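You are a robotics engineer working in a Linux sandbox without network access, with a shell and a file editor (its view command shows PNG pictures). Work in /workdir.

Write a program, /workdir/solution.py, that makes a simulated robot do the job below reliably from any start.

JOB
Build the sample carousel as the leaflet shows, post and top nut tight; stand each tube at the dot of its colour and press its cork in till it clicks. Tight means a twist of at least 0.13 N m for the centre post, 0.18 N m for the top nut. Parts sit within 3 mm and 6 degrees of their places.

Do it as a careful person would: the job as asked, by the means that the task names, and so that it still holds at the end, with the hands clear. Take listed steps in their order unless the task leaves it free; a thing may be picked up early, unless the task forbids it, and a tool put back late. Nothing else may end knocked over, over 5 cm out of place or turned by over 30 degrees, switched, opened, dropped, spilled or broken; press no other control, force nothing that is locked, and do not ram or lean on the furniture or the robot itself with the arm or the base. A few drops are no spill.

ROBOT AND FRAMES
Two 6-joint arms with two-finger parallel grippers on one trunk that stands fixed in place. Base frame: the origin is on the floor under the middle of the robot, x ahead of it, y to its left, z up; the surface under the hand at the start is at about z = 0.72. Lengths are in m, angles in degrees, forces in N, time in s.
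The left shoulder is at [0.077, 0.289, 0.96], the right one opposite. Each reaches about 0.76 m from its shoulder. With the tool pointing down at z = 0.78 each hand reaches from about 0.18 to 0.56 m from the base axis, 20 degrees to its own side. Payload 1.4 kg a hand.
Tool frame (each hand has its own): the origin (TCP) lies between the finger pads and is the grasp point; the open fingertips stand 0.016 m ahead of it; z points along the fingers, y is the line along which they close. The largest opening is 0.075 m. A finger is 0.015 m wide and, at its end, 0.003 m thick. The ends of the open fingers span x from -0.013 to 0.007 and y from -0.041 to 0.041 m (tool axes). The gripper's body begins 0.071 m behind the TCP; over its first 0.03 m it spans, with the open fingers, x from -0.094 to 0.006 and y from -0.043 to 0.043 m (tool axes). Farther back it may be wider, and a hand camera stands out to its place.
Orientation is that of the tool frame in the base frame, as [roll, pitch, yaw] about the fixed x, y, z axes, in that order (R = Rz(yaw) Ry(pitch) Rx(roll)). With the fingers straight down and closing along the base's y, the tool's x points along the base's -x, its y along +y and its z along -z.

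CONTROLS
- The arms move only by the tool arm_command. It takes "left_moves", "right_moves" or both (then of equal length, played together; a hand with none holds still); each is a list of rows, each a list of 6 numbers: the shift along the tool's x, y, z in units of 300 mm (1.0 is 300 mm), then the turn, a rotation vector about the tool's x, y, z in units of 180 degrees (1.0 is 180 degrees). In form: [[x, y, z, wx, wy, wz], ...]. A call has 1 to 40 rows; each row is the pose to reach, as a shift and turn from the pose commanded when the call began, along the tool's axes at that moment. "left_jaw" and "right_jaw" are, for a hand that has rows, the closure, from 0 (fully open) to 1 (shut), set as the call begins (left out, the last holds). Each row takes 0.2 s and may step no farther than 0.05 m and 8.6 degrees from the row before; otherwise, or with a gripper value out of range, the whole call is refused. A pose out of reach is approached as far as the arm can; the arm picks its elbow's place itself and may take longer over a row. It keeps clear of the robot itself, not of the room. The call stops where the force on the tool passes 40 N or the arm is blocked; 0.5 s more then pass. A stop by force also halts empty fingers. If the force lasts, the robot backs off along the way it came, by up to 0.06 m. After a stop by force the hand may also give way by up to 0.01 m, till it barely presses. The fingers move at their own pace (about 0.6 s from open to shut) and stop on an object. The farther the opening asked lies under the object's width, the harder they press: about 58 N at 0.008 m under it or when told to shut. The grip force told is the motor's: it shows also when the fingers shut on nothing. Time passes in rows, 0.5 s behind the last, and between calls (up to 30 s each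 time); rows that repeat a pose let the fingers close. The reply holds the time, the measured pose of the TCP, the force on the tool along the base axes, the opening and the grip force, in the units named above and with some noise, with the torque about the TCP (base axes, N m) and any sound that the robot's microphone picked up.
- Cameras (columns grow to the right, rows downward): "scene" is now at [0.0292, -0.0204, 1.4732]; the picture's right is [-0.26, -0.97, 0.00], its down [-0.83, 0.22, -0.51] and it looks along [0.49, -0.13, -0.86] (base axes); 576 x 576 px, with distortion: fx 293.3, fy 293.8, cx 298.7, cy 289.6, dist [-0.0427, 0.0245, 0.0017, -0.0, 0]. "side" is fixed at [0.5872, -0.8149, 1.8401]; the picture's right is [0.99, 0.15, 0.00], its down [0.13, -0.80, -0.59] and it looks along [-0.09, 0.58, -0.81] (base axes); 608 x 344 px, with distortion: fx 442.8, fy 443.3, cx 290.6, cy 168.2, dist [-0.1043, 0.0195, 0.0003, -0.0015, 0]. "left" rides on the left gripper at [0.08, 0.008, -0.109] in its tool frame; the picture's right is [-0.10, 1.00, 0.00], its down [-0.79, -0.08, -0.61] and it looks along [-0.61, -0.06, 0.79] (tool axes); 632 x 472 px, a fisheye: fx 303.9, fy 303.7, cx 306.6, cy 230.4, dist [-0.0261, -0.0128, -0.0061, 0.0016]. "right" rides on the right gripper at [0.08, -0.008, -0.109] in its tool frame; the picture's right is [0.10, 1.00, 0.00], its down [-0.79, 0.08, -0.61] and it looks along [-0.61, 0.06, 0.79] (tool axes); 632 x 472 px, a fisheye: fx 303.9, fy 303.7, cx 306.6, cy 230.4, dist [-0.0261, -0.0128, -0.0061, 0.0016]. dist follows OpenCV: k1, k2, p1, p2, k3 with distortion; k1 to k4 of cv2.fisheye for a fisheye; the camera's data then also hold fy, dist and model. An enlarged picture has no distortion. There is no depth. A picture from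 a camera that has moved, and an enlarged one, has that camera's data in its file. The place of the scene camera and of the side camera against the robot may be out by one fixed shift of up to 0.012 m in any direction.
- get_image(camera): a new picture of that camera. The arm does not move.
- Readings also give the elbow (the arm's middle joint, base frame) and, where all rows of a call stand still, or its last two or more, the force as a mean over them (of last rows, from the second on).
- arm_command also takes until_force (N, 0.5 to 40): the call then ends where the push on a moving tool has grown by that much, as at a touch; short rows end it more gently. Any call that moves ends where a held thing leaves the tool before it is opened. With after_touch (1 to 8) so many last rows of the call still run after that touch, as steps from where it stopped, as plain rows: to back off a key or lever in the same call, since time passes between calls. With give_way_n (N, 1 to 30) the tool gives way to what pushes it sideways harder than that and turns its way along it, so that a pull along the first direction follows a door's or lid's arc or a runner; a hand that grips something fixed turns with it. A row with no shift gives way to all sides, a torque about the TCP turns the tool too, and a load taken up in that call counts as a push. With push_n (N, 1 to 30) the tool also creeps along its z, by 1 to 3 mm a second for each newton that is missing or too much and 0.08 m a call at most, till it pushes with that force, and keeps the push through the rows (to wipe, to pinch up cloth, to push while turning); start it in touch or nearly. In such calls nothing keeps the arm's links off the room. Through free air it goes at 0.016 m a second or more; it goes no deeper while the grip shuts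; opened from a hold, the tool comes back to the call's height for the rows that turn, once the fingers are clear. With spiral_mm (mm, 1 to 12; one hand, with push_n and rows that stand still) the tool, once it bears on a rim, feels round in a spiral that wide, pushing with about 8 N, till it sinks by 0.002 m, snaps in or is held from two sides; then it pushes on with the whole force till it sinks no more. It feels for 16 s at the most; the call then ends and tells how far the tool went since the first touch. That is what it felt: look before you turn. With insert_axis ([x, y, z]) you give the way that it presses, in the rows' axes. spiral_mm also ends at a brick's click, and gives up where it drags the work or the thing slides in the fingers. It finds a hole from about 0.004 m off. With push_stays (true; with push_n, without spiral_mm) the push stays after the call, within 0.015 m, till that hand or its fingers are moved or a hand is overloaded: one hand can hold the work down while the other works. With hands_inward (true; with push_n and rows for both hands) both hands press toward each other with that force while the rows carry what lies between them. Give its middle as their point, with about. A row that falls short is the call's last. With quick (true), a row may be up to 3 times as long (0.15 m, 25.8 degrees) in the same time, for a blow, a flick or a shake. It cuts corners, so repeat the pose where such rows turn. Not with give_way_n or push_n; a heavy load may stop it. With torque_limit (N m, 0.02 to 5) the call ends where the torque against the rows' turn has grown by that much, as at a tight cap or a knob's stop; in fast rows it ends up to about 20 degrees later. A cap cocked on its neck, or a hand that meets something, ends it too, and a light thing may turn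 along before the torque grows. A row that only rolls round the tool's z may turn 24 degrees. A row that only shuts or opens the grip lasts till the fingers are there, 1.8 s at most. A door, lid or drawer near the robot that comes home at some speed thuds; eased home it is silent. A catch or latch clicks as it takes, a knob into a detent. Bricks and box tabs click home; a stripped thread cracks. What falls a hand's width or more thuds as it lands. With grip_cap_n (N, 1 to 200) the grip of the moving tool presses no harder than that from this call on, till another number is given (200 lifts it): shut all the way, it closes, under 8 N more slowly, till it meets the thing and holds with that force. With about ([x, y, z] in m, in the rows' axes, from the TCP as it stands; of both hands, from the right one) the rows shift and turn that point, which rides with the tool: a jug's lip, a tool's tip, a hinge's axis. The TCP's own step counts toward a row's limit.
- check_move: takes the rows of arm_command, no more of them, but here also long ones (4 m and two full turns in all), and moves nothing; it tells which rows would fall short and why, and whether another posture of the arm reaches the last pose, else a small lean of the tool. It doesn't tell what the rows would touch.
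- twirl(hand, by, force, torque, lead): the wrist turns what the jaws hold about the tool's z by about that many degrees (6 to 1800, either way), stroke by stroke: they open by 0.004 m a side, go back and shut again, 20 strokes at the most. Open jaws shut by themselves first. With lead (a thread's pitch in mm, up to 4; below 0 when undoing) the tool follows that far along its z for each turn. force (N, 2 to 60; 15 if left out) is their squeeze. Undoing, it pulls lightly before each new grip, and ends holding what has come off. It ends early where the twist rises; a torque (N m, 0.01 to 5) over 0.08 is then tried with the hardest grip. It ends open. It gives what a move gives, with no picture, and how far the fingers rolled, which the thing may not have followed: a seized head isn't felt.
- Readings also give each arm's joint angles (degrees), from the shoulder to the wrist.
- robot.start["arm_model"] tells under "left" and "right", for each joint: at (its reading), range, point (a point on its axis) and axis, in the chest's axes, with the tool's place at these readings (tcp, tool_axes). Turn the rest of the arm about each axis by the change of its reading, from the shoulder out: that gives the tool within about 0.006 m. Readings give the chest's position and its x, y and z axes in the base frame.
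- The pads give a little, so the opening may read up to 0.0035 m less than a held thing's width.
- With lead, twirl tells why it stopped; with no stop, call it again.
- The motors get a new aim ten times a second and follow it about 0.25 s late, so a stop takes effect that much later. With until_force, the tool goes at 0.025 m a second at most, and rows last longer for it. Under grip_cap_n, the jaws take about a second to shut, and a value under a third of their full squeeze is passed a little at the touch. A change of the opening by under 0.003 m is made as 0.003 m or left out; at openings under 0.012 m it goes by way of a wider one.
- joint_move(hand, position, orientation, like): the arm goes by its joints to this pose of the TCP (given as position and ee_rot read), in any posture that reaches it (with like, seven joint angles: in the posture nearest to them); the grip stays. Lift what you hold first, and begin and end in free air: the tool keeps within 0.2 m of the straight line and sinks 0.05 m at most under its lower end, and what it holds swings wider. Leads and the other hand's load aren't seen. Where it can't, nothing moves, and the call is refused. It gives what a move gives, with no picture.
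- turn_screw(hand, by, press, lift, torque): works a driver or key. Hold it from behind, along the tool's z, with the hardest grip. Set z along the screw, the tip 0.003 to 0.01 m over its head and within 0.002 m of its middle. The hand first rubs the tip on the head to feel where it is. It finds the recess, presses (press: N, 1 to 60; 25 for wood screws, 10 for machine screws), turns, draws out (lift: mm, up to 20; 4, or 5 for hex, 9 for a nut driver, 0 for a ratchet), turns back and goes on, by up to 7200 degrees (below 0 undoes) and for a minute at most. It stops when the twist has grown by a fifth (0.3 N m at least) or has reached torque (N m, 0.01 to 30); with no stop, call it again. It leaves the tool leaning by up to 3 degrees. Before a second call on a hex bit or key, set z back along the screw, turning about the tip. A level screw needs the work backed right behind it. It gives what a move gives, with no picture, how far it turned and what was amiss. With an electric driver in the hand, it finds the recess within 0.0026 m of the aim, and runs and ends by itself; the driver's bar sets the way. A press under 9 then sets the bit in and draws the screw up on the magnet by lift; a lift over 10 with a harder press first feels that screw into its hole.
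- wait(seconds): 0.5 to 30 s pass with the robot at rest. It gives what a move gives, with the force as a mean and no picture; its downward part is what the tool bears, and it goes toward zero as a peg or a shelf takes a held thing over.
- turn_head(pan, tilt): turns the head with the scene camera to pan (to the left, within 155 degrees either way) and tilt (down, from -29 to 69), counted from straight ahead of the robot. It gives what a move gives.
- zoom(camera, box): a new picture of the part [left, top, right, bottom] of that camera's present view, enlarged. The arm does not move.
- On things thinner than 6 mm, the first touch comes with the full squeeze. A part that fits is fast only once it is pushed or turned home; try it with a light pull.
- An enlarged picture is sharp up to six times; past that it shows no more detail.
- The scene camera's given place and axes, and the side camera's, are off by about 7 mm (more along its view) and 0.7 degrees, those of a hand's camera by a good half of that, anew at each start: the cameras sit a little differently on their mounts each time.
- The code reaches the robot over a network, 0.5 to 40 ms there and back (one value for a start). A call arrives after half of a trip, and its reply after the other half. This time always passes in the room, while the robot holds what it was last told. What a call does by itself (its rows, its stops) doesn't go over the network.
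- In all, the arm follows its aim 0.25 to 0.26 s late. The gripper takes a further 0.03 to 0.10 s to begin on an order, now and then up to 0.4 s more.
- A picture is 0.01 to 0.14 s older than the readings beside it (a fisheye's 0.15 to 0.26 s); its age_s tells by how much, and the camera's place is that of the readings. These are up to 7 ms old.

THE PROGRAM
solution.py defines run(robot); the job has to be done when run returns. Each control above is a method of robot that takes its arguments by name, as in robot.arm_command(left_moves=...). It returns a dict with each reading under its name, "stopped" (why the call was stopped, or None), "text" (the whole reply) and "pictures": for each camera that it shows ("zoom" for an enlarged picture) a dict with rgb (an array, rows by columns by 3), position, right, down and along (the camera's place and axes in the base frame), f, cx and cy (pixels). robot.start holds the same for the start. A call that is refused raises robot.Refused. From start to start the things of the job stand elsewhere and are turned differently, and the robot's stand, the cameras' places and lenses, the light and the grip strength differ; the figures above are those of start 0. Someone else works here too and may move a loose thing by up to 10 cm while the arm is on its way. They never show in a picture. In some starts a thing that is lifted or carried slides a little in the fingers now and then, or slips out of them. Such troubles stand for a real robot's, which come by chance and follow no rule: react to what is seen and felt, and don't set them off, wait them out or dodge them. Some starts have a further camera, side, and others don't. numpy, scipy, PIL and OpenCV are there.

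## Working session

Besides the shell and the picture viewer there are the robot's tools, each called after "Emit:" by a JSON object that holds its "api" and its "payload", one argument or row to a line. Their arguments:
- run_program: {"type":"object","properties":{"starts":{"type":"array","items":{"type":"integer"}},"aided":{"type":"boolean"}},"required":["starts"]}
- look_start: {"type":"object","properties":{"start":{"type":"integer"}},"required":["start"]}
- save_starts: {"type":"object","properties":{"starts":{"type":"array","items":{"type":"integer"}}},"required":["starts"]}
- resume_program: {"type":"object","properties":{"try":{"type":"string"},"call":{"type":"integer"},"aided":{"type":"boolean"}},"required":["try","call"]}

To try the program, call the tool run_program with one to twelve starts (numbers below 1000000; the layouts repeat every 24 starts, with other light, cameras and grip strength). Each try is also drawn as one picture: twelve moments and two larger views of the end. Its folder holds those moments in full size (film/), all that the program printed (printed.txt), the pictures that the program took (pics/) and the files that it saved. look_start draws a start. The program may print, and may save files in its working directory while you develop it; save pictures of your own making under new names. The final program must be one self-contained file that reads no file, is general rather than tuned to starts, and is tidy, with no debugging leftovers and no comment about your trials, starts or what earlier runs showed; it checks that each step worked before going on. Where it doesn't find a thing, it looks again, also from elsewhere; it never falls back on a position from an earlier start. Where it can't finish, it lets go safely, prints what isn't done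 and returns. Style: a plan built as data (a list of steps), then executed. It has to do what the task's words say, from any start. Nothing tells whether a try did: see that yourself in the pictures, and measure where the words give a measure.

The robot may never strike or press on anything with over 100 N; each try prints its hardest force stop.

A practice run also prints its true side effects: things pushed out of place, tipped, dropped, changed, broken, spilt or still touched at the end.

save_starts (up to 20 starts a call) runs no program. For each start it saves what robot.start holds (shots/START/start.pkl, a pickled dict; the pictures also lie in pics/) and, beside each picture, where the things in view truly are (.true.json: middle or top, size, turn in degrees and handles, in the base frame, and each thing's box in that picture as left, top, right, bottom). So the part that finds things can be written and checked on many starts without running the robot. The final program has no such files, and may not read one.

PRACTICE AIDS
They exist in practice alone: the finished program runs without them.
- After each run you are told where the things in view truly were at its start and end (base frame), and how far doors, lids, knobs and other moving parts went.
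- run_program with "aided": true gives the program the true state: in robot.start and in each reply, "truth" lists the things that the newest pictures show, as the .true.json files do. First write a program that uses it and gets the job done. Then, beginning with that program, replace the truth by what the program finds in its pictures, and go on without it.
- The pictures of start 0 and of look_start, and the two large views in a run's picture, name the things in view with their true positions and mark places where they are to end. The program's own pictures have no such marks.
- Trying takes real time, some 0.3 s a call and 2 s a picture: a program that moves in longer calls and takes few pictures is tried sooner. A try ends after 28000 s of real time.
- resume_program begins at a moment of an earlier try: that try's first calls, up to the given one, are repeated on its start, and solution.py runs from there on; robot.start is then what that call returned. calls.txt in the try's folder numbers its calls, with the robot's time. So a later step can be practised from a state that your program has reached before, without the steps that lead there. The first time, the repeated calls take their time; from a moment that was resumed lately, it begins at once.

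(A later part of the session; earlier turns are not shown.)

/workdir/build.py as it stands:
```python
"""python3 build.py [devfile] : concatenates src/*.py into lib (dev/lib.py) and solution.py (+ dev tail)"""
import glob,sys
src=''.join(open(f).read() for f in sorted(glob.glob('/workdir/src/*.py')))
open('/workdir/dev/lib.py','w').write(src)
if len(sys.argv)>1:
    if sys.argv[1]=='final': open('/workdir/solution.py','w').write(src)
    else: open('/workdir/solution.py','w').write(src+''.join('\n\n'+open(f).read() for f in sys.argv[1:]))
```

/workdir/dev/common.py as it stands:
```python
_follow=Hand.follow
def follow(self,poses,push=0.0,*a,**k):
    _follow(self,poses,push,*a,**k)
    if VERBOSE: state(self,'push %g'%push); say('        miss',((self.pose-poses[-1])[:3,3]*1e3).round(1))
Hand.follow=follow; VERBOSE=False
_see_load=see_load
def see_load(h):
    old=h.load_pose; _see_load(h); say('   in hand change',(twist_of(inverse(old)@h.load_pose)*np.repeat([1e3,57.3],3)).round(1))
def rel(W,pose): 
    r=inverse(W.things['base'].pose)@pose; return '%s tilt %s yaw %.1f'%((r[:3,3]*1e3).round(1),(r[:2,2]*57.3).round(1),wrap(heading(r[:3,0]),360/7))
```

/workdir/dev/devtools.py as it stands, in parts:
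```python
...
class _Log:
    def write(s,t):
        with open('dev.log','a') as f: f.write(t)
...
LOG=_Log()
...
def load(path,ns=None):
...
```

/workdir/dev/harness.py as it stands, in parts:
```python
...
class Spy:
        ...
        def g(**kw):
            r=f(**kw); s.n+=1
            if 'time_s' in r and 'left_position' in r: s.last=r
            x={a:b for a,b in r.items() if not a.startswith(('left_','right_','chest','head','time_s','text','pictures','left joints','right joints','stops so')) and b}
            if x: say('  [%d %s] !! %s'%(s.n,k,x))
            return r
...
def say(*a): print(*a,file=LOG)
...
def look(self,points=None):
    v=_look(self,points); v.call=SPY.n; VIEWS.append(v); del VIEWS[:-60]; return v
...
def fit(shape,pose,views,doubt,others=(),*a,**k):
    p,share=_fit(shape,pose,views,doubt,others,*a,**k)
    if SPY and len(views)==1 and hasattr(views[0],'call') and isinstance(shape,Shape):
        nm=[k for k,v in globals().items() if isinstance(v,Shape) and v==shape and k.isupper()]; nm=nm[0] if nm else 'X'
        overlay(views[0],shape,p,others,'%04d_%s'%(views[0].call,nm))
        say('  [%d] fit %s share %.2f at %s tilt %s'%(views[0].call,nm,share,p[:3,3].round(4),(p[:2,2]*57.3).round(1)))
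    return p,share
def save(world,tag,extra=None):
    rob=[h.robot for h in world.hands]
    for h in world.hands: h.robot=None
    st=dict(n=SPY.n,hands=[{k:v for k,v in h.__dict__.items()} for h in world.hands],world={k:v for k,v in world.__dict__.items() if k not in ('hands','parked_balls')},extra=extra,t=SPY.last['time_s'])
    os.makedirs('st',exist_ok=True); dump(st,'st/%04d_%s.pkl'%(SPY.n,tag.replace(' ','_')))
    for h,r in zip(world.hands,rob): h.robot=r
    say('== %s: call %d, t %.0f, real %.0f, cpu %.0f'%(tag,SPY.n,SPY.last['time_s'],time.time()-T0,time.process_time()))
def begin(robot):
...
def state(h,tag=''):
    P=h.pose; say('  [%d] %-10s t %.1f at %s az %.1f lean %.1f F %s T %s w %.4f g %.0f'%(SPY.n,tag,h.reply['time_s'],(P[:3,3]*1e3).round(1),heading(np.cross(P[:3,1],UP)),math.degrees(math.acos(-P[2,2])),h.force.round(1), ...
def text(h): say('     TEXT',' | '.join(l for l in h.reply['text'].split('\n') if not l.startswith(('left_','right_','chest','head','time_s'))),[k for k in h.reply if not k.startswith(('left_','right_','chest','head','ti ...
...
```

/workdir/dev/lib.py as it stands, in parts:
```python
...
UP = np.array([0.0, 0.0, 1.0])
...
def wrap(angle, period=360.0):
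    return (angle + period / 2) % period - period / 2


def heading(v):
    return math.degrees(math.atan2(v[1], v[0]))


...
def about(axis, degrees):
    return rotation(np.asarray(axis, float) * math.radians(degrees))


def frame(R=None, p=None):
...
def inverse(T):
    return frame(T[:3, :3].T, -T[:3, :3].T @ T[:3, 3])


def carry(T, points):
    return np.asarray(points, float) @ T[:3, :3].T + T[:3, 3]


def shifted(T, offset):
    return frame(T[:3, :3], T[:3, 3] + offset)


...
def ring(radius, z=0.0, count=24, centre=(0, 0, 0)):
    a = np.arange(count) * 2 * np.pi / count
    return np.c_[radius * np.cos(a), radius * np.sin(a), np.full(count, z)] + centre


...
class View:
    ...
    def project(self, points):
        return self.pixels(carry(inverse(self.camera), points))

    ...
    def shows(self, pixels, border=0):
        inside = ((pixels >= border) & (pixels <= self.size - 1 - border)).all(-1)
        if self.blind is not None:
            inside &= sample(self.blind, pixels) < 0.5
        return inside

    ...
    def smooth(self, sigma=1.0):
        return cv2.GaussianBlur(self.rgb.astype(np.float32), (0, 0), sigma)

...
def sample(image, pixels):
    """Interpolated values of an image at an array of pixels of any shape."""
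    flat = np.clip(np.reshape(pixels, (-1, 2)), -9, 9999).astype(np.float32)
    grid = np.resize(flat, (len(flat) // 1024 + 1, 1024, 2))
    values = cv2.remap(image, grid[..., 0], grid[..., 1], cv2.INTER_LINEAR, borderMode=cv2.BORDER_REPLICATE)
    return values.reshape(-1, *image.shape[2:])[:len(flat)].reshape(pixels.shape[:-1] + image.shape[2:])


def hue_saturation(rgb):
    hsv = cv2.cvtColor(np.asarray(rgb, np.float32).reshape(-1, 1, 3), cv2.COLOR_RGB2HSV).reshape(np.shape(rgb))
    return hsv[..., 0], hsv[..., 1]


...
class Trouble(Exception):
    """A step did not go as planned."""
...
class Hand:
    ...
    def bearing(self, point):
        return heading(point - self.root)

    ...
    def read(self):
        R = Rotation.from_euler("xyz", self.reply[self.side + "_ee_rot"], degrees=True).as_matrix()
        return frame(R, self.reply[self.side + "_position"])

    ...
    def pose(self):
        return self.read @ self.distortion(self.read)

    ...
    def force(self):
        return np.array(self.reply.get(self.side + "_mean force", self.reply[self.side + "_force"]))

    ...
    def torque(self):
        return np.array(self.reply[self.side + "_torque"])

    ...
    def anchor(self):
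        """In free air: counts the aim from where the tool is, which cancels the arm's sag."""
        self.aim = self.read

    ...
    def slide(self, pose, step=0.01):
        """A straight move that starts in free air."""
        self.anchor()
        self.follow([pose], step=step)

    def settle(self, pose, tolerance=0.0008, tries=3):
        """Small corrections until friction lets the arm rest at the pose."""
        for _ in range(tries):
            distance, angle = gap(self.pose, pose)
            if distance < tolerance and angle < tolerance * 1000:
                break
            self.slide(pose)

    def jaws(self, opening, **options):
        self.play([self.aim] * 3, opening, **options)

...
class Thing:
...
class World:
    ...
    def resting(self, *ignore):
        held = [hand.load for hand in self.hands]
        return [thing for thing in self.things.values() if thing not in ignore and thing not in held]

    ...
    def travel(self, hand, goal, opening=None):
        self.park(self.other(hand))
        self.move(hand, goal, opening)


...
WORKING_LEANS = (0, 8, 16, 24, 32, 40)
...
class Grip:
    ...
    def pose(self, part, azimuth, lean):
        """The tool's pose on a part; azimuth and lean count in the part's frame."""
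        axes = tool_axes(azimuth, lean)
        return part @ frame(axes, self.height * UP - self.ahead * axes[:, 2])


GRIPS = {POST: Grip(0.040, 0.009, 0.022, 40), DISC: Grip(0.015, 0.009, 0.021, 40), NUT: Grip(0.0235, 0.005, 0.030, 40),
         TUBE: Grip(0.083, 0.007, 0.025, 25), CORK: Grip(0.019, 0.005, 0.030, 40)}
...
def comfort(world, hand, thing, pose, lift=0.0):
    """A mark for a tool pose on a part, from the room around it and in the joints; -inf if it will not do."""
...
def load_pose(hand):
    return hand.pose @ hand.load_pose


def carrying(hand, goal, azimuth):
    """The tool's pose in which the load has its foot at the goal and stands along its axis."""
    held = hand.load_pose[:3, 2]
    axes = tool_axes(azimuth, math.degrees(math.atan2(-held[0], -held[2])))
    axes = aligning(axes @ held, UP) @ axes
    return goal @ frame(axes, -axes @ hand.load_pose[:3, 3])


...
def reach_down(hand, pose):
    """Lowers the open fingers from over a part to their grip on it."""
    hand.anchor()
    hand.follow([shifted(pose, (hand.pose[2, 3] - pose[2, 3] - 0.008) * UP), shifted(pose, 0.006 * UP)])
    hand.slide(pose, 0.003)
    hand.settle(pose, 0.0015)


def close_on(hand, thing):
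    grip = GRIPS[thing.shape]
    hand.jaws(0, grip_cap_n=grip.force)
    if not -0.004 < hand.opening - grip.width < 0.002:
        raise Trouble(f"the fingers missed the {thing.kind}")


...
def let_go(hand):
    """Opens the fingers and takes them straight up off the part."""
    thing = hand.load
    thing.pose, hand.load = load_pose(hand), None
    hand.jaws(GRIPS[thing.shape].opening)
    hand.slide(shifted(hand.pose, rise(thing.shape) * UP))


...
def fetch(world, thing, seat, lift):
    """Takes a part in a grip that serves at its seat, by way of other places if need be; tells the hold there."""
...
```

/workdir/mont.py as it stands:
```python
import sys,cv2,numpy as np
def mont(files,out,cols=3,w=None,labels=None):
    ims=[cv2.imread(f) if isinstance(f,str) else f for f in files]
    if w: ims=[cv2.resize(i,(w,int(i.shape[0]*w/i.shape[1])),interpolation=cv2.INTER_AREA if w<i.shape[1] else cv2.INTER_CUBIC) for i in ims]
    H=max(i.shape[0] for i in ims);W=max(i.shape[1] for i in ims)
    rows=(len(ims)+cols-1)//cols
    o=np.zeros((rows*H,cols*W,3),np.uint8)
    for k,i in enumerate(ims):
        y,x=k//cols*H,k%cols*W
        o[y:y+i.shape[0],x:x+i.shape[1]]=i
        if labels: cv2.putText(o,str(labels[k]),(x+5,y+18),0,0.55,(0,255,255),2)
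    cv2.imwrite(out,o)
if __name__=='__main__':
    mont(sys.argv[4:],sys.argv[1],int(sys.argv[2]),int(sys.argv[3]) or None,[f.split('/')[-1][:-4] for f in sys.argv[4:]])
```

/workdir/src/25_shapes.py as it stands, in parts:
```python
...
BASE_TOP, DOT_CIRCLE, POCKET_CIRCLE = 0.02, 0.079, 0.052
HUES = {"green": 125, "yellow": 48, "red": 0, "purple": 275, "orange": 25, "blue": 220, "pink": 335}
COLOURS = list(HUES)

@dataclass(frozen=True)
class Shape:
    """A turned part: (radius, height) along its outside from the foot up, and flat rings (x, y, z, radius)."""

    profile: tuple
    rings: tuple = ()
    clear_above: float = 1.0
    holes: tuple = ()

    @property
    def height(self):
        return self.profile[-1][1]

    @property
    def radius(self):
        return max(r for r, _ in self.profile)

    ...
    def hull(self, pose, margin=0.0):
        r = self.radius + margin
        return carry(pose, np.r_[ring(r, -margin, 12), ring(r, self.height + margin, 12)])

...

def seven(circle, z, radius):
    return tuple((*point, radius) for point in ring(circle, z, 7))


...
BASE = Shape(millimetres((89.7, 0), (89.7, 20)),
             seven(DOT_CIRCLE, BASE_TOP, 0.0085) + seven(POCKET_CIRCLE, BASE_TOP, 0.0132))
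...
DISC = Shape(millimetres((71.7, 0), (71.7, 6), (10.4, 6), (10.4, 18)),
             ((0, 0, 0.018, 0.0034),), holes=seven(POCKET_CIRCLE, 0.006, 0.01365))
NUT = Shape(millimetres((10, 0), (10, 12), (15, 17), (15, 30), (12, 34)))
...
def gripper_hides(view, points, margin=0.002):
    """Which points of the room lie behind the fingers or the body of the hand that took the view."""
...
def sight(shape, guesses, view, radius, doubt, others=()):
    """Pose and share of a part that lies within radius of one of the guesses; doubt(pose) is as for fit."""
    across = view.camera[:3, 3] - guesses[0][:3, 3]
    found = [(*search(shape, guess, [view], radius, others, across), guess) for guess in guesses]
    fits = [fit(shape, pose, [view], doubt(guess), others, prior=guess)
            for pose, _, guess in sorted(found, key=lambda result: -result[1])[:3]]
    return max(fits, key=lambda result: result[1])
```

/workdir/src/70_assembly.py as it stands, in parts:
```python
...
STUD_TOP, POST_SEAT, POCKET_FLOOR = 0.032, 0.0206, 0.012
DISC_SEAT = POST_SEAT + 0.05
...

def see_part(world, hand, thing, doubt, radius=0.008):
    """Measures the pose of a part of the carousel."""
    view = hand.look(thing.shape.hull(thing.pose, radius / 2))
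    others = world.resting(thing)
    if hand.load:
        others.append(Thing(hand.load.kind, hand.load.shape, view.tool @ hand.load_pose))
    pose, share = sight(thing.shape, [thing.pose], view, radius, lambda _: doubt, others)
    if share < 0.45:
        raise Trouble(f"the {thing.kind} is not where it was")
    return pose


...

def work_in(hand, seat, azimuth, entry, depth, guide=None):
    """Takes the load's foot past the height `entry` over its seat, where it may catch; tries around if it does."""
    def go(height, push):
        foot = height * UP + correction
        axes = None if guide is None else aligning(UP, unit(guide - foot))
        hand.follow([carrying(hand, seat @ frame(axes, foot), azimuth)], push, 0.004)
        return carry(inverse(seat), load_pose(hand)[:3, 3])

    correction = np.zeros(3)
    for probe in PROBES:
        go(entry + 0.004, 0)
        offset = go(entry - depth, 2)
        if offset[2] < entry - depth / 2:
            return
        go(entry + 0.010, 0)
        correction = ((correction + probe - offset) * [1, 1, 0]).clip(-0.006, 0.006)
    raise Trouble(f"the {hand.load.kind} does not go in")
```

```bash
cd /workdir && cat runs/020_start15/dev.log | cut -c1-150; python3 mont.py v/a.jpg 4 450 runs/020_start15/ov/*
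```

```text
6 259.84438550542325
  [360] fit DISC share 0.87 at [ 0.5139 -0.0432  0.8446] tilt [-1.   0.2]
   in hand change [-0.1  0.   0.   0.1 -0.1 -0. ]
  [361] fit BASE share 0.90 at [ 0.5125 -0.0438  0.7199] tilt [0.1 0.1]
  [362] push 0     t 498.4 at [508.2 -44.9 848. ] az 42.2 lean 15.1 F [-6.  -3.2 -0.8] T [-0.03  0.05  0.04] w 0.0215 g 36
        miss [-3.4  0.2 -3.9]
[  2.9   2.3 103.7] tilt [-0.3 -0.7] yaw 0.4
  [364] fit BASE share 0.87 at [ 0.5124 -0.0443  0.7203] tilt [-0.1  0.2]
second look [-0.1  0.4  0.4] tilt [0.2 0.1] yaw -0.1
  [365] push 0     t 500.6 at [512.3 -44.6 847. ] az 41.8 lean 16.0 F [ 7.3  3.8 -0.6] T [-0.07  0.07 -0.06] w 0.0215 g 35
        miss [0.6 0.5 1.1]
  [366] push 2     t 502.4 at [510.8 -45.8 831.4] az 41.8 lean 14.9 F [ 6.9  2.8 -1. ] T [-0.01  0.04 -0.01] w 0.0215 g 35
        miss [-0.9 -0.7 -2.5]
[ 0.4  1.5 87. ] tilt [-0.3 -0.9] yaw 0.0
  [367] push 3     t 504.1 at [510.3 -45.9 814. ] az 41.8 lean 15.4 F [3.3 1.6 3.5] T [-0.01  0.06 -0.02] w 0.0215 g 35
        miss [-1.3 -0.8 -0.8]
[ 0.5  1.6 69.7] tilt [-0.1 -0.4] yaw -0.0
  [368] push 0     t 505.0 at [511.2 -44.9 815.3] az 41.8 lean 15.6 F [-4.1 -2.6 -0.3] T [-0.04  0.   -0.03] w 0.0215 g 35
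        miss [-0.4  0.2  0.4]
  [370] push 0     t 507.6 at [513.1 -44.7 849. ] az 41.8 lean 16.2 F [-0.1 -0.5 -0.1] T [-0.01 -0.03 -0.02] w 0.0324 g 0
        miss [ 0.8 -0.1 -0.8]
  [372] fit BASE share 0.91 at [ 0.5122 -0.0445  0.72  ] tilt [0.  0.4]
  [373] fit DISC share 0.84 at [ 0.5126 -0.0444  0.79  ] tilt [-0.2 -0.2]
DISC [-0.5  0.1 70. ] tilt [-0.2  0.5] yaw 0.0
== disc on: call 373, t 509, real 30, cpu 1
  [376] fit NUT share 0.79 at [ 0.4947 -0.2072  0.7184] tilt [-0.3  0. ]
  [377] push 0     t 516.0 at [ 491.2 -207.2  751.8] az 15.4 lean 24.1 F [-0.4 -0.1  0.7] T [0.02 0.06 0.  ] w 0.0414 g 0
        miss [-1.4  0.5 -0.7]
  [378] push 0     t 516.9 at [ 491.9 -207.9  745.1] az 15.3 lean 24.0 F [-1.1  0.9  0.2] T [-0.03  0.01  0.02] w 0.0414 g 0
        miss [-0.7 -0.2 -1.3]
  [380] push 0     t 519.9 at [ 490.2 -207.9  779.7] az 15.4 lean 23.7 F [ 2.5  0.2 -2. ] T [ 0.   -0.02  0.  ] w 0.0288 g 35
        miss [-2.4 -0.1 -6.7]
  [382] fit NUT share 0.73 at [ 0.4917 -0.2074  0.7524] tilt [0.3 0.3]
   in hand change [-0.   0.7  0.6 -0.2 -0.  -0. ]
Hold(hand=<<run_path>.Hand object at 0x7ffabe59dd10>, lean=24, azimuth=np.float64(297.13663494257196), mark=np.float64(18.38516127183202))
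  [385] fit NUT share 0.76 at [ 0.5147 -0.0442  0.8433] tilt [-0.9 -0.4]
   in hand change [-0.2 -0.   0.2  0.  -0.1 -0. ]
  [386] fit DISC share 0.87 at [ 0.5127 -0.0437  0.789 ] tilt [-0.2 -0.1]
  [387] push 0     t 525.9 at [512.5 -45.5 855.1] az 27.4 lean 24.6 F [5.8 3.3 0.1] T [-0.05  0.07  0.  ] w 0.0288 g 36
        miss [ 1.  -0.7  2.8]
== nut over: call 387, t 526, real 53, cpu 4
  [388] push 0     t 527.1 at [511.2 -45.6 846.6] az 27.5 lean 24.0 F [3.7 2.6 1.1] T [-0.03  0.04  0.01] w 0.0288 g 35
        miss [-0.2 -0.8  0.3]
  [389] push 2     t 529.1 at [509.9 -46.1 838.9] az 27.6 lean 23.5 F [-6.1 -4.4  3.1] T [ 0.    0.03 -0.02] w 0.0288 g 35
        miss [-1.5 -1.2  2.6]
[-0.   2.4 93.6] tilt [-0.4  0. ] yaw 24.5
```

View /workdir/v/a.jpg

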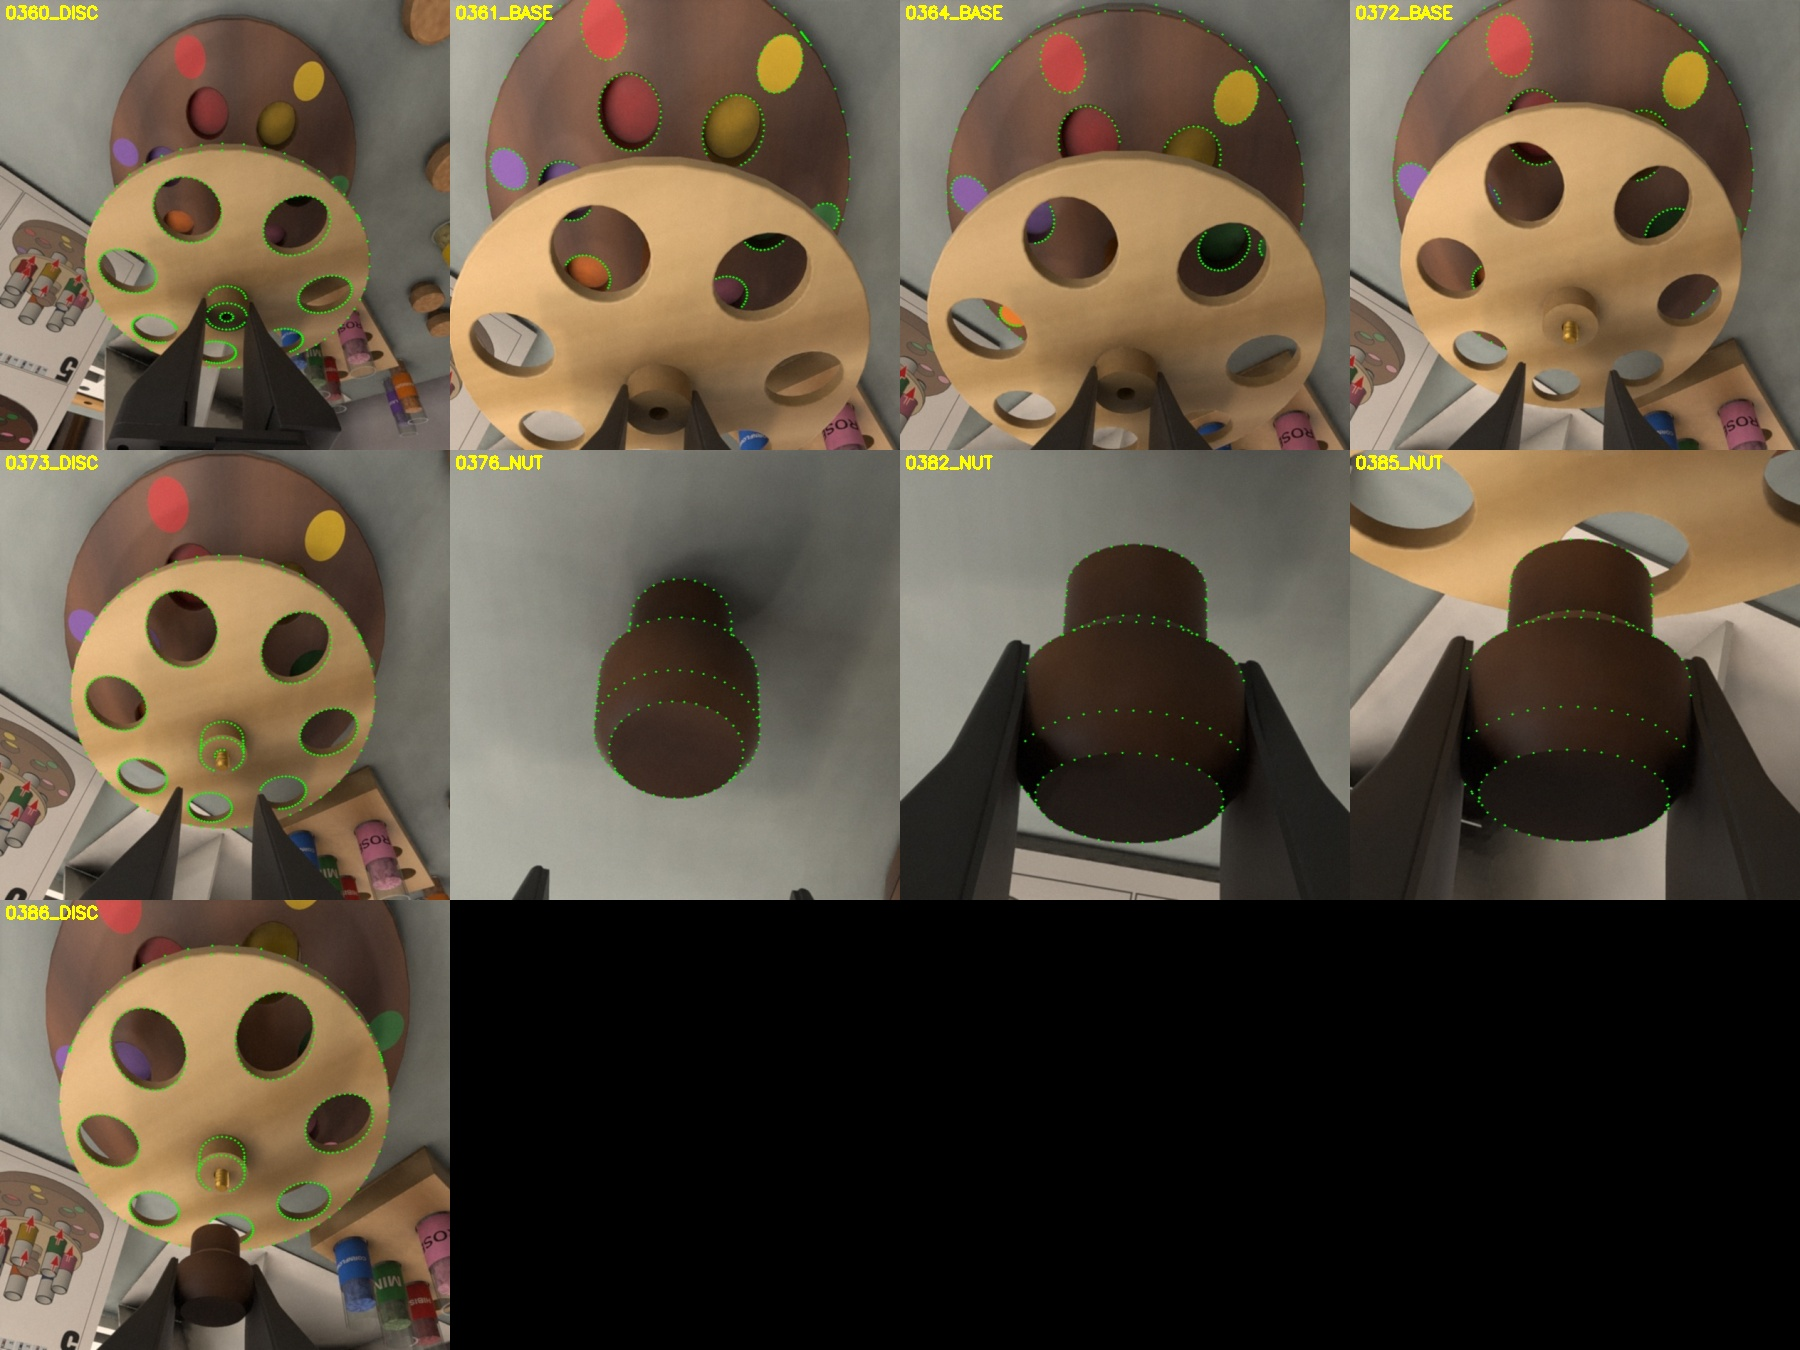

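```bash
cd /workdir && cat >> src/70_assembly.py <<'E'


def longest_stroke(world, thing):
    """Hand, lean and falling azimuths of the longest turn that a hand can give a standing part."""
    options = []
    for hand, lean in itertools.product(world.hands, WORKING_LEANS[1:]):
        azimuths = hand.bearing(thing.place) + np.arange(100, -101, -10)
        poses = [GRIPS[thing.shape].pose(frame(p=thing.place), azimuth, lean) for azimuth in azimuths]
        marks = [comfort(world, hand, thing, pose) for pose in poses]
        for good, run in itertools.groupby(zip(azimuths, marks), lambda pair: pair[1] > 6):
            if good:
                run = [azimuth for azimuth, _ in run]
                options.append((10 * len(run) - 2 * lean, hand, lean, run))
    if not options:
        raise Trouble(f"no hand can turn the {thing.kind}")
    return max(options, key=lambda option: option[0])[1:]
E
cat > dev/exp.py <<'E'
def run(robot):
    global VERBOSE
    W,(az,lean)=begin(robot)
    try:
        h=W.hands[1]; b=W.things['base']; d=W.things['disc']; n=W.things['nut']; seat=d.pose@frame(p=.018*UP); VERBOSE=True
        work_in(h,seat,az,.009,.005); h.follow([carrying(h,shifted(seat,.005*UP),az)],8); say(rel(W,load_pose(h))); h.follow([carrying(h,shifted(seat,.005*UP),az)],0)
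        let_go(h); n.placed=True; n.pose=shifted(seat,.005*UP); VERBOSE=False
        h,lean,azs=longest_stroke(W,n); say(h.side,lean,azs[0],azs[-1]); g=GRIPS[NUT]
        G=lambda a: g.pose(frame(p=n.place),a,lean)
        def measure():
            b.pose=see_part(W,h,b,[.005]*3+[.01,.01,.1]); d.pose=see_part(W,h,d,[.005]*3+[.01,.01,.1]); p=see_part(W,h,n,[.0005,.0005,.005,.01,.01,1e-6]); say('DISC',rel(W,d.pose),'NUT',rel(W,p)); return p
        W.travel(h,shifted(G(azs[0]),.04*UP),g.opening); n.pose=measure(); reach_down(h,G(azs[0])); tight=0
        for s in range(20):
            close_on(h,n); h.follow([G(azs[0])],10); state(h,'pushed'); T=[]
            for i in range(1,len(azs),4):
                h.follow([G(a) for a in azs[i:i+4]],10,turn=5); T.append((round(float(h.torque[2]),2),round(float(h.force[2])),round((h.pose-G(azs[i:i+4][-1]))[2,3]*1e3,1)))
                if h.torque[2]>.25: tight+=1
                if tight>1: break
            say(s,T); last=azs[i:i+4][-1]
            h.follow([G(last)],0); h.jaws(g.opening); state(h,'open')
            if tight>1: break
            h.follow([G(a) for a in azs[::-1][1:]],0,turn=8.3,step=.03); state(h,'back'); 
            if s%3==0: n.pose=measure(); h.settle(G(azs[0]),.0015)
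        h.slide(shifted(G(last),.04*UP)); n.pose=measure(); save(W,'nut tight')
        W.travel(h,shifted(G(azs[0]),.04*UP)); reach_down(h,G(azs[0])); h.jaws(0,grip_cap_n=200); h.follow([G(azs[0])],20)
        for a in azs[1:7]: h.follow([G(a)],20); state(h,'hard')
        h.follow([G(a)],0); h.jaws(g.opening); h.slide(shifted(G(a),.04*UP)); measure()
    except Exception: traceback.print_exc(file=LOG); print('EXC')
E
ls runs/020_start15/st; echo /workdir/runs/020_start15/st/0387_nut_over.pkl > dev/resume.txt; python3 build.py dev/harness.py dev/common.py dev/exp.py
```

```text
0373_disc_on.pkl
0387_nut_over.pkl
```

Emit:
{"api": "resume_program", "payload": {
  "try": "020_start15",
  "call": 387
}}

```text
start 15: the program ran to its end; ended at 884 s after 190 calls; force stops 0; side effects: none; picture: runs/021_start15/film.png
truly, at the start (base frame, m): carousel base middle [0.525, -0.05, 0.736], turned -90.0 degrees; tube disc middle [0.516, -0.366, 0.729], turned -75.0 degrees; mint tube middle [0.579, 0.155, 0.771], turned -95.0 degrees; chamomile tube middle [0.41, 0.116, 0.767], turned 153.0 degrees; hibiscus tube middle [0.584, 0.204, 0.771], turned -95.0 degrees; lavender tube middle [0.55, 0.378, 0.767], turned 152.0 degrees; marigold tube middle [0.523, 0.324, 0.767], turned 87.0 degrees; cornflower tube middle [0.575, 0.105, 0.771], turned -95.0 degrees; rose tube middle [0.521, 0.135, 0.771], turned -95.0 degrees; centre post middle [0.566, -0.207, 0.758], turned -77.0 degrees; top nut middle [0.504, -0.215, 0.737], turned -99.0 degrees; cork middle [0.447, 0.237, 0.733], turned -34.0 degrees; cork middle [0.448, 0.175, 0.733], turned -71.0 degrees; cork middle [0.397, 0.042, 0.733], turned -179.0 degrees; cork middle [0.384, -0.05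, 0.733], turned -154.0 degrees; cork middle [0.353, -0.129, 0.733], turned -79.0 degrees
truly, at the end (base frame, m): carousel base middle [0.522, -0.052, 0.736], turned -143.0 degrees; tube disc middle [0.522, -0.052, 0.799], turned -40.0 degrees; mint tube middle [0.579, 0.155, 0.771], turned -95.0 degrees; chamomile tube middle [0.41, 0.116, 0.767], turned 153.0 degrees; hibiscus tube middle [0.584, 0.204, 0.771], turned -95.0 degrees; lavender tube middle [0.55, 0.378, 0.767], turned 152.0 degrees; marigold tube middle [0.523, 0.324, 0.767], turned 87.0 degrees; cornflower tube middle [0.575, 0.105, 0.771], turned -95.0 degrees; rose tube middle [0.521, 0.135, 0.771], turned -95.0 degrees; top nut middle [0.522, -0.052, 0.825], turned -138.0 degrees; cork middle [0.447, 0.237, 0.733], turned -34.0 degrees; cork middle [0.448, 0.175, 0.733], turned -71.0 degrees; cork middle [0.397, 0.042, 0.733], turned -179.0 degrees; cork middle [0.384, -0.05, 0.733], turned -154.0 degrees; cork middle [0.353, -0.129, 0.733], turned -79.0 degrees; cork middle [0.364, -0.184, 0.733], turned -97.0 degrees
EXC
```

```bash
cd /workdir && grep -v "fit " runs/021_start15/dev.log | cut -c1-150
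```

```text
  [388] push 0     t 527.1 at [511.1 -45.7 846.6] az 27.5 lean 24.0 F [3.7 3.1 0.4] T [-0.02  0.09  0.  ] w 0.0288 g 35
        miss [-0.3 -0.9  0.3]
  [389] push 2     t 528.9 at [509.2 -44.6 839. ] az 27.8 lean 23.4 F [-6.9 -4.4  2.4] T [ 0.06 -0.12  0.04] w 0.0288 g 35
        miss [-2.2  0.2  1.7]
  [390] push 8     t 530.2 at [509.3 -45.8 837.9] az 27.8 lean 23.1 F [ 1.1  0.8 10. ] T [ 0.02  0.05 -0.02] w 0.0288 g 35
        miss [-2.1 -1.  -0.4]
[ 0.6  2.8 92.5] tilt [-0.4 -0.4] yaw 24.6
  [391] push 0     t 531.7 at [509.7 -44.4 840.1] az 27.7 lean 23.6 F [3.9 1.6 2.6] T [-0.05  0.02  0.01] w 0.0288 g 35
        miss [-1.8  0.4  1.8]
  [393] push 0     t 534.5 at [509.2 -44.6 870.8] az 27.8 lean 23.2 F [-1.1 -1.8 -0.6] T [-0.01 -0.04  0.02] w 0.0408 g 0
        miss [-0.9  0.7 -7.7]
right 24 99.53891658460061 -40.461083415399386
DISC [-0.8  0.1 69.8] tilt [-0.1  0.3] yaw -0.1 NUT [ 0.2  0.1 93.6] tilt [-0.3  0.3] yaw 0.1
  [405] pushed     t 547.0 at [513.  -47.6 842.9] az 99.6 lean 23.8 F [-6.3 -2.4  8.6] T [-0.01 -0.05 -0.05] w 0.0286 g 35
0 [(0.05, 9, np.float64(-0.2)), (0.06, 8, np.float64(-1.4)), (0.03, 10, np.float64(-1.0)), (0.02, 9, np.float64(-0.8))]
  [411] open       t 558.3 at [511.1 -42.3 845.7] az -40.2 lean 23.9 F [-3.  -2.  -0.1] T [ 0.02 -0.01  0.01] w 0.0406 g 0
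  [412] back       t 564.5 at [514.9 -43.5 846.6] az 99.9 lean 24.5 F [-7.5 -2.8 -0.3] T [ 0.07 -0.08  0.03] w 0.0406 g 0
DISC [-0.9 -0.  69.8] tilt [-0.2  0.1] yaw 0.0 NUT [-0.4  0.1 93.8] tilt [-0.3  0. ] yaw 0.1
  [420] pushed     t 571.2 at [512.9 -46.4 841.1] az 99.9 lean 23.7 F [ 4.4  2.2 11.1] T [ 0.02 -0.19  0.02] w 0.0285 g 35
1 [(0.06, 10, np.float64(-2.3)), (0.01, 10, np.float64(-2.9)), (0.03, 9, np.float64(-2.8)), (0.07, 10, np.float64(-2.4))]
  [426] open       t 582.8 at [510.3 -42.8 842.4] az -40.4 lean 23.6 F [-3.6 -2.4 -0.2] T [ 0.04  0.04 -0.01] w 0.0415 g 0
  [427] back       t 589.0 at [513.2 -47.5 842.2] az 99.6 lean 23.7 F [-2.3 -1.1  0. ] T [-0.04 -0.02 -0.02] w 0.0415 g 0
  [429] pushed     t 592.0 at [513.3 -48.5 838.1] az 99.7 lean 23.6 F [3.1 1.6 9.6] T [-0.11  0.17 -0.01] w 0.0286 g 34
2 [(0.05, 9, np.float64(-5.2)), (0.05, 8, np.float64(-6.3)), (0.02, 9, np.float64(-5.8)), (0.01, 10, np.float64(-5.8))]
  [435] open       t 603.2 at [511.2 -43.3 841.2] az -40.8 lean 23.8 F [-1.8 -1.4 -0.6] T [ 0.03 -0.03  0.02] w 0.0406 g 0
  [436] back       t 609.4 at [512.8 -47.6 842.6] az 99.5 lean 23.7 F [-6.1 -1.7 -0.8] T [-0.02  0.01 -0.03] w 0.0406 g 0
  [438] pushed     t 612.4 at [513.2 -46.8 840. ] az 99.7 lean 23.5 F [ 3.2  1.8 10.6] T [-0.03 -0.04 -0.01] w 0.0286 g 35
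3 [(0.06, 10, np.float64(-3.1)), (0.06, 9, np.float64(-3.8)), (0.11, 8, np.float64(-3.8)), (0.06, 8, np.float64(-3.3))]
  [444] open       t 623.5 at [511.3 -43.6 841.3] az -40.5 lean 23.6 F [-1.5 -1.2 -0.2] T [0.   0.01 0.01] w 0.0406 g 0
  [445] back       t 629.6 at [513.5 -46.  842.8] az 99.6 lean 24.0 F [-4.5 -1.4  0.5] T [0.04 0.02 0.01] w 0.0406 g 0
DISC [-0.8 -0.1 69.8] tilt [-0.2  0.1] yaw 0.0 NUT [-0.  -0.1 92.3] tilt [-0.4  0.1] yaw 0.2
  [452] pushed     t 635.0 at [513.7 -49.  839. ] az 99.4 lean 23.5 F [ 1.6  0.6 11.4] T [ 0.01 -0.07  0.02] w 0.0288 g 35
4 [(0.07, 11, np.float64(-2.8)), (0.05, 10, np.float64(-3.0)), (0.03, 9, np.float64(-3.5)), (0.07, 8, np.float64(-3.3))]
  [458] open       t 646.6 at [509.7 -43.8 840.1] az -40.4 lean 23.5 F [2.4 1.7 0.9] T [ 0.    0.04 -0.01] w 0.0408 g 0
  [459] back       t 652.8 at [514.  -47.  840.8] az 99.4 lean 24.0 F [7.7 3.6 1. ] T [-0.03  0.04  0.  ] w 0.0408 g 0
  [461] pushed     t 656.2 at [512.8 -48.4 836.4] az 99.5 lean 23.5 F [-6.6 -2.7  7.8] T [ 0.04  0.05 -0.09] w 0.0286 g 35
5 [(0.06, 10, np.float64(-5.0)), (0.07, 8, np.float64(-6.0)), (0.06, 8, np.float64(-6.0)), (0.03, 9, np.float64(-5.9))]
  [467] open       t 667.5 at [510.4 -43.6 836.7] az -40.7 lean 23.4 F [ 0.6  0.4 -0.2] T [0.02 0.05 0.01] w 0.0406 g 0
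  [468] back       t 673.8 at [512.4 -47.3 840.2] az 99.5 lean 23.9 F [-8.4 -3.3 -1.6] T [ 0.05 -0.04  0.05] w 0.0406 g 0
  [470] pushed     t 676.9 at [513.7 -49.1 838.1] az 99.6 lean 23.5 F [-2.7 -0.7  8.3] T [ 0.15 -0.27 -0.07] w 0.0286 g 35
6 [(0.05, 11, np.float64(-3.3)), (0.05, 9, np.float64(-4.2)), (0.1, 10, np.float64(-3.8)), (0.09, 10, np.float64(-3.4))]
  [476] open       t 688.4 at [510.1 -44.3 839.7] az -40.7 lean 23.3 F [-4.  -2.6 -0.9] T [ 0.06  0.   -0.01] w 0.0406 g 0
  [477] back       t 694.6 at [514.1 -48.  840.5] az 99.2 lean 23.8 F [-8.3 -3.  -0.2] T [ 0.11  0.   -0.04] w 0.0406 g 0
DISC [-0.8 -0.2 69.8] tilt [-0.2  0.1] yaw 0.0 NUT [-0.3  0.1 91.5] tilt [-0.4  0.1] yaw 0.1
  [486] pushed     t 701.4 at [514.  -47.5 840.2] az 99.4 lean 23.9 F [ 3.5  1.2 12.1] T [-0.07 -0.01  0.04] w 0.0285 g 35
7 [(0.05, 11, np.float64(-0.0)), (0.09, 9, np.float64(-1.1)), (0.07, 8, np.float64(-1.1)), (0.03, 8, np.float64(-0.8))]
  [492] open       t 712.7 at [511.6 -42.8 842.9] az -40.5 lean 23.7 F [-3.3 -2.1 -0.9] T [0.01 0.01 0.04] w 0.0415 g 0
  [493] back       t 718.9 at [515.  -46.  843.1] az 99.5 lean 24.2 F [-3.  -1.5 -1.3] T [ 0.    0.01 -0.02] w 0.0415 g 0
  [495] pushed     t 722.1 at [514.4 -47.4 840.6] az 99.5 lean 24.0 F [ 0.  -0.2  9.9] T [-0.06  0.06  0.05] w 0.0286 g 36
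8 [(0.08, 11, np.float64(0.3)), (0.05, 9, np.float64(-0.6)), (0.04, 9, np.float64(-0.9)), (0.07, 8, np.float64(-0.5))]
  [501] open       t 733.4 at [512.7 -43.5 841.2] az -40.3 lean 24.0 F [1.5 0.8 0.2] T [0.   0.02 0.  ] w 0.0406 g 0
  [502] back       t 739.6 at [516.  -45.2 843.4] az 99.6 lean 24.2 F [-7.7 -2.5 -0.6] T [ 0.    0.04 -0.03] w 0.0406 g 0
  [504] pushed     t 742.8 at [514.3 -46.6 837.8] az 99.5 lean 23.8 F [3.9 0.2 9.7] T [-0.04  0.02  0.02] w 0.0286 g 36
9 [(0.01, 8, np.float64(-2.7)), (0.07, 8, np.float64(-3.8)), (0.06, 8, np.float64(-3.8)), (0.11, 10, np.float64(-2.9))]
  [510] open       t 754.3 at [512.  -43.7 838.8] az -40.6 lean 23.5 F [-0.4 -0.3 -0.5] T [0.05 0.03 0.  ] w 0.0406 g 0
  [511] back       t 760.4 at [515.  -46.5 842.9] az 99.6 lean 24.5 F [-8.9 -4.3 -0.4] T [ 0.   -0.06 -0.02] w 0.0406 g 0
DISC [-0.8 -0.1 69.8] tilt [-0.2  0.1] yaw 0.0 NUT [-0.2  0.1 90.3] tilt [-0.5 -0. ] yaw 0.2
  [518] pushed     t 765.6 at [514.  -47.5 834.7] az 99.5 lean 23.7 F [ 3.7  1.4 11.1] T [0.04 0.05 0.02] w 0.0286 g 35
10 [(0.09, 10, np.float64(-4.7)), (0.11, 9, np.float64(-5.1)), (0.05, 8, np.float64(-5.5)), (0.07, 8, np.float64(-5.5))]
  [524] open       t 776.9 at [510.8 -43.2 835.7] az -40.4 lean 23.4 F [0.3 0.4 0. ] T [0.   0.04 0.  ] w 0.0406 g 0
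  [525] back       t 783.0 at [514.  -46.5 837.9] az 99.3 lean 23.9 F [-8.9 -4.  -0.4] T [ 0.06 -0.03  0.01] w 0.0406 g 0
  [527] pushed     t 786.1 at [514.5 -47.  836.4] az 99.6 lean 23.6 F [ 5.2  1.7 10.6] T [-0.08  0.2  -0.01] w 0.0286 g 35
11 [(0.04, 10, np.float64(-3.6)), (0.07, 8, np.float64(-4.2)), (0.05, 9, np.float64(-4.3)), (0.05, 8, np.float64(-4.2))]
  [533] open       t 797.4 at [512.  -43.8 836.4] az -40.8 lean 23.3 F [2.4 1.4 0.6] T [ 0.05  0.06 -0.01] w 0.0406 g 0
  [534] back       t 803.5 at [515.6 -47.2 838.6] az 99.5 lean 23.8 F [-0.8 -0.1  0.7] T [-0.04  0.02 -0.06] w 0.0406 g 0
  [536] pushed     t 806.6 at [514.6 -47.7 836.5] az 99.4 lean 23.5 F [ 2.4  0.4 11.7] T [-0.04 -0.03  0.04] w 0.0286 g 35
12 [(0.05, 10, np.float64(-3.3)), (0.05, 10, np.float64(-4.2)), (0.04, 9, np.float64(-4.3)), (0.03, 9, np.float64(-4.2))]
  [542] open       t 818.0 at [512.1 -44.2 836. ] az -40.6 lean 23.8 F [2.  1.2 0.1] T [-0.01  0.04  0.02] w 0.0406 g 0
  [543] back       t 824.2 at [514.  -45.6 838.4] az 99.4 lean 23.9 F [-8.2 -3.9 -0.8] T [ 0.04 -0.04  0.05] w 0.0406 g 0
DISC [-0.8 -0.1 69.8] tilt [-0.2  0.1] yaw 0.0 NUT [-0.3  0.2 89.1] tilt [-0.4 -0. ] yaw 0.2
  [551] pushed     t 830.4 at [514.7 -49.  834.7] az 99.7 lean 23.6 F [-2.2 -0.6  9.4] T [ 0.01  0.07 -0.03] w 0.0288 g 35
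13 [(0.11, 10, np.float64(-3.3)), (0.05, 9, np.float64(-4.3)), (0.03, 11, np.float64(-3.9)), (0.06, 10, np.float64(-4.4))]
  [557] open       t 841.8 at [511.7 -43.9 835.3] az -40.2 lean 23.0 F [1.7 1.1 0.1] T [0.03 0.06 0.03] w 0.0406 g 0
  [558] back       t 847.9 at [516.4 -47.2 836.7] az 99.6 lean 23.9 F [-7.9 -3.7 -1.6] T [ 0.01 -0.01  0.  ] w 0.0406 g 0
  [560] pushed     t 850.9 at [515.1 -48.6 834.5] az 99.7 lean 23.6 F [-3.2  0.1  8.3] T [ 0.05 -0.27 -0.03] w 0.0286 g 35
14 [(0.03, 10, np.float64(-3.9)), (0.05, 10, np.float64(-4.7)), (0.07, 9, np.float64(-5.1)), (0.08, 9, np.float64(-4.9))]
  [566] open       t 862.2 at [512.4 -43.9 835.6] az -40.4 lean 23.0 F [0.7 0.6 0.1] T [ 0.    0.01 -0.02] w 0.0406 g 0
  [567] back       t 868.4 at [515.5 -48.2 835.9] az 99.5 lean 23.9 F [-6.1 -2.4 -0.5] T [-0.02 -0.02 -0.04] w 0.0406 g 0
  [569] pushed     t 871.4 at [515.4 -48.8 834. ] az 99.7 lean 23.7 F [2.3 0.5 9.9] T [ 0.07 -0.04 -0.03] w 0.0286 g 35
15 [(0.09, 10, np.float64(-4.7)), (0.28, 10, np.float64(-5.4)), (0.45, 8, np.float64(-5.7))]
  [574] open       t 881.3 at [507.8 -45.  834. ] az -19.5 lean 22.3 F [-1.4 -0.8 -0.4] T [-0.03  0.07  0.09] w 0.0406 g 0
Traceback (most recent call last):
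  File "solution.py", line 1602, in run
    h.slide(shifted(G(last),.04*UP)); n.pose=measure(); save(W,'nut tight')
                                             ~~~~~~~^^
  File "solution.py", line 1589, in measure
    b.pose=see_part(W,h,b,[.005]*3+[.01,.01,.1]); d.pose=see_part(W,h,d,[.005]*3+[.01,.01,.1]); p=see_part(W,h,n,[.0005,.0005,.005,.01,.01,1e-6]); say
           ~~~~~~~~^^^^^^^^^^^^^^^^^^^^^^^^^^^^^
  File "solution.py", line 1453, in see_part
    raise Trouble(f"the {thing.kind} is not where it was")
<run_path>.Trouble: the base is not where it was
```

```bash
cd /workdir && python3 - <<'E'
p='src/25_shapes.py'; s=open(p).read()
s=s.replace('''def seven(circle''','''@dataclass
class Stack:
    """Parts that are fixed to each other, as pairs of shape and pose."""

    parts: list

    def outline(self, eye):
        outlines = [(T, *shape.outline(carry(inverse(T), eye))) for shape, T in self.parts]
        return (np.concatenate([carry(T, points) for T, points, _ in outlines]),
                np.concatenate([directions @ T[:3, :3].T for T, _, directions in outlines]))

    def hides(self, pose, points, eye):
        return np.any([shape.hides(pose @ T, points, eye) for shape, T in self.parts], axis=0)


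def seven(circle''')
open(p,'w').write(s)
p='src/70_assembly.py'; s=open(p).read()
a=s.index("def see_part"); b=s.index("def work_in")
s=s[:a]+'''def in_the_way(world, hand, view, *ignore):
    """The things that may hide others in a view."""
    held = [Thing(hand.load.kind, hand.load.shape, view.tool @ hand.load_pose)] if hand.load else []
    return world.resting(*ignore) + held


def see_part(world, hand, thing, doubt, guesses=None):
    """The measured pose of a part of the carousel."""
    view = hand.look(thing.shape.hull(thing.pose, 0.008))
    pose, share = sight(thing.shape, guesses or [thing.pose], view, 0.004, lambda _: doubt,
                        in_the_way(world, hand, view, thing))
    if share < 0.45:
        raise Trouble(f"the {thing.kind} is not where it should be")
    return pose


def by_colour(base, view, others):
    """Of the base's seven poses that look alike but for the dots' colours, the one that the view shows."""
    dots = carry(base, ring(DOT_CIRCLE, BASE_TOP, 7))
    pixels = view.project(dots)
    shown = view.shows(pixels, 4) & ~gripper_hides(view, dots)
    for other in others:
        shown &= ~other.shape.hides(other.pose, dots, view.camera[:3, 3], 0.003)
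    hues = hue_saturation(sample(view.smooth(3), pixels))[0]
    misses = [np.abs(wrap(hues - np.roll(list(HUES.values()), step)))[shown].clip(0, 40).sum() + 10 * bool(step)
              for step in range(7)]
    return base @ frame(about(UP, np.argmin(misses) * 360 / 7))


def see_carousel(world, hand):
    """Measures where the carousel stands; all that is built so far goes with it."""
    base = world.things["base"]
    fixed = [thing for thing in world.resting() if thing.placed and thing.shape in (BASE, DISC)]
    stack = Stack([(thing.shape, inverse(base.pose) @ thing.pose) for thing in fixed])
    view = hand.look(np.concatenate([thing.shape.hull(thing.pose, 0.004) for thing in fixed]))
    others = in_the_way(world, hand, view, *fixed)
    for yaws in ([0], range(-24, 25, 4)):
        guesses = [base.pose @ frame(about(UP, yaw)) for yaw in yaws]
        pose, share = sight(stack, guesses, view, 0.008, lambda _: [0.005] * 3 + [0.004, 0.004, 0.1], others)
        if share > 0.6:
            break
    else:
        raise Trouble("the carousel is not where it was")
    pose = by_colour(pose, view, in_the_way(world, hand, view, base))
    change = frame(about(UP, heading(pose[:3, 0])), pose[:3, 3]) @ inverse(base.pose)
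    for thing in world.resting():
        if thing.placed:
            thing.pose = change @ thing.pose


'''+s[b:]
open(p,'w').write(s)
E
cat > dev/exp.py <<'E'
def run(robot):
    global VERBOSE
    W,_=begin(robot)
    try:
        h=W.hands[1]; b=W.things['base']; d=W.things['disc']; n=W.things['nut']
        h.reply=robot.start; h.load=None; h.anchor(); n.placed=True; n.pose=d.pose@frame(p=.018*UP); h.still=False
        see_carousel(W,h); say(heading(b.pose[:3,0])); say(rel(W,see_part(W,h,n,[.0005,.0005,.005,.01,.01,1e-6]))); save(W,'nut tight')
        for colour in ('pink','red'):
            t=W.things[colour+' tube']; pocket=frame(p=ring(POCKET_CIRCLE,POCKET_FLOOR,7)[COLOURS.index(colour)]); entry=DISC_SEAT+.006-POCKET_FLOOR
            VERBOSE=True; hold=fetch(W,t,b.pose@pocket,.08); h=hold.hand; az=hold.azimuth; say(hold)
            W.travel(h,shifted(carrying(h,b.pose@pocket,az),(entry+.02)*UP)); see_load(h); see_carousel(W,h); seat=b.pose@pocket
            h.slide(shifted(carrying(h,seat,az),(entry+.012)*UP),.004); h.anchor()
            work_in(h,seat,az,entry,.008); say((inverse(seat)@load_pose(h))[:3,3]*1e3)
            work_in(h,seat,az,.008,.008,(entry-.003)*UP); say((inverse(seat)@load_pose(h))[:3,3]*1e3)
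            h.follow([carrying(h,seat,az)],0); let_go(h); t.placed=True; t.pose=seat
            t.pose=see_part(W,h,t,[.001,.001,.004,.02,.02,1e-6]); say('TUBE',(inverse(seat)@t.pose)[:3,3]*1e3,rel(W,t.pose))
        save(W,'tubes')
        for colour,cn in (('pink','cork 1'),('red','cork 2')):
            t=W.things[colour+' tube']; c=W.things[cn]; top=frame(p=.083*UP)
            hold=fetch(W,c,t.pose@top,.04); h=hold.hand; az=hold.azimuth; say(hold)
            W.travel(h,shifted(carrying(h,t.pose@top,az),.04*UP)); see_load(h); see_carousel(W,h); t.pose=see_part(W,h,t,[.001,.001,.001,.02,.02,1e-6]); seat=t.pose@top
            h.slide(shifted(carrying(h,seat,az),.024*UP),.004); h.anchor()
            work_in(h,seat,az,.012,.005)
            for push in (3,6,9,12,15,18,21,24):
                h.follow([carrying(h,seat,az)],push,.004); say('    ',(inverse(seat)@load_pose(h))[:3,3]*1e3); text(h)
            h.follow([carrying(h,seat,az)],0); let_go(h); c.placed=True; c.pose=seat
            c.pose=see_part(W,h,c,[.001,.001,.004,.02,.02,1e-6]); say('CORK',(inverse(seat)@c.pose)[:3,3]*1e3)
    except Exception: traceback.print_exc(file=LOG); print('EXC')
E
tail -4 runs/021_start15/calls.txt | cut -c1-100; python3 build.py dev/harness.py dev/common.py dev/exp.py
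python3 - <<'E'
p='/workdir/dev/harness.py'; s=open(p).read()
s=s.replace("isinstance(shape,Shape):\n        nm=[k for k,v in globals().items() if isinstance(v,Shape) and v==shape and k.isupper()]; nm=nm[0] if nm else 'X'","isinstance(shape,(Shape,Stack)):\n        nm=[k for k,v in globals().items() if isinstance(v,Shape) and v==shape and k.isupper()]; nm=nm[0] if nm else 'STACK'")
open(p,'w').write(s)
E
python3 build.py dev/harness.py dev/common.py dev/exp.py
```

```text
574 881.3 s arm_command
575 882.8 s arm_command
576 883.8 s wait
577 883.8 s zoom
```

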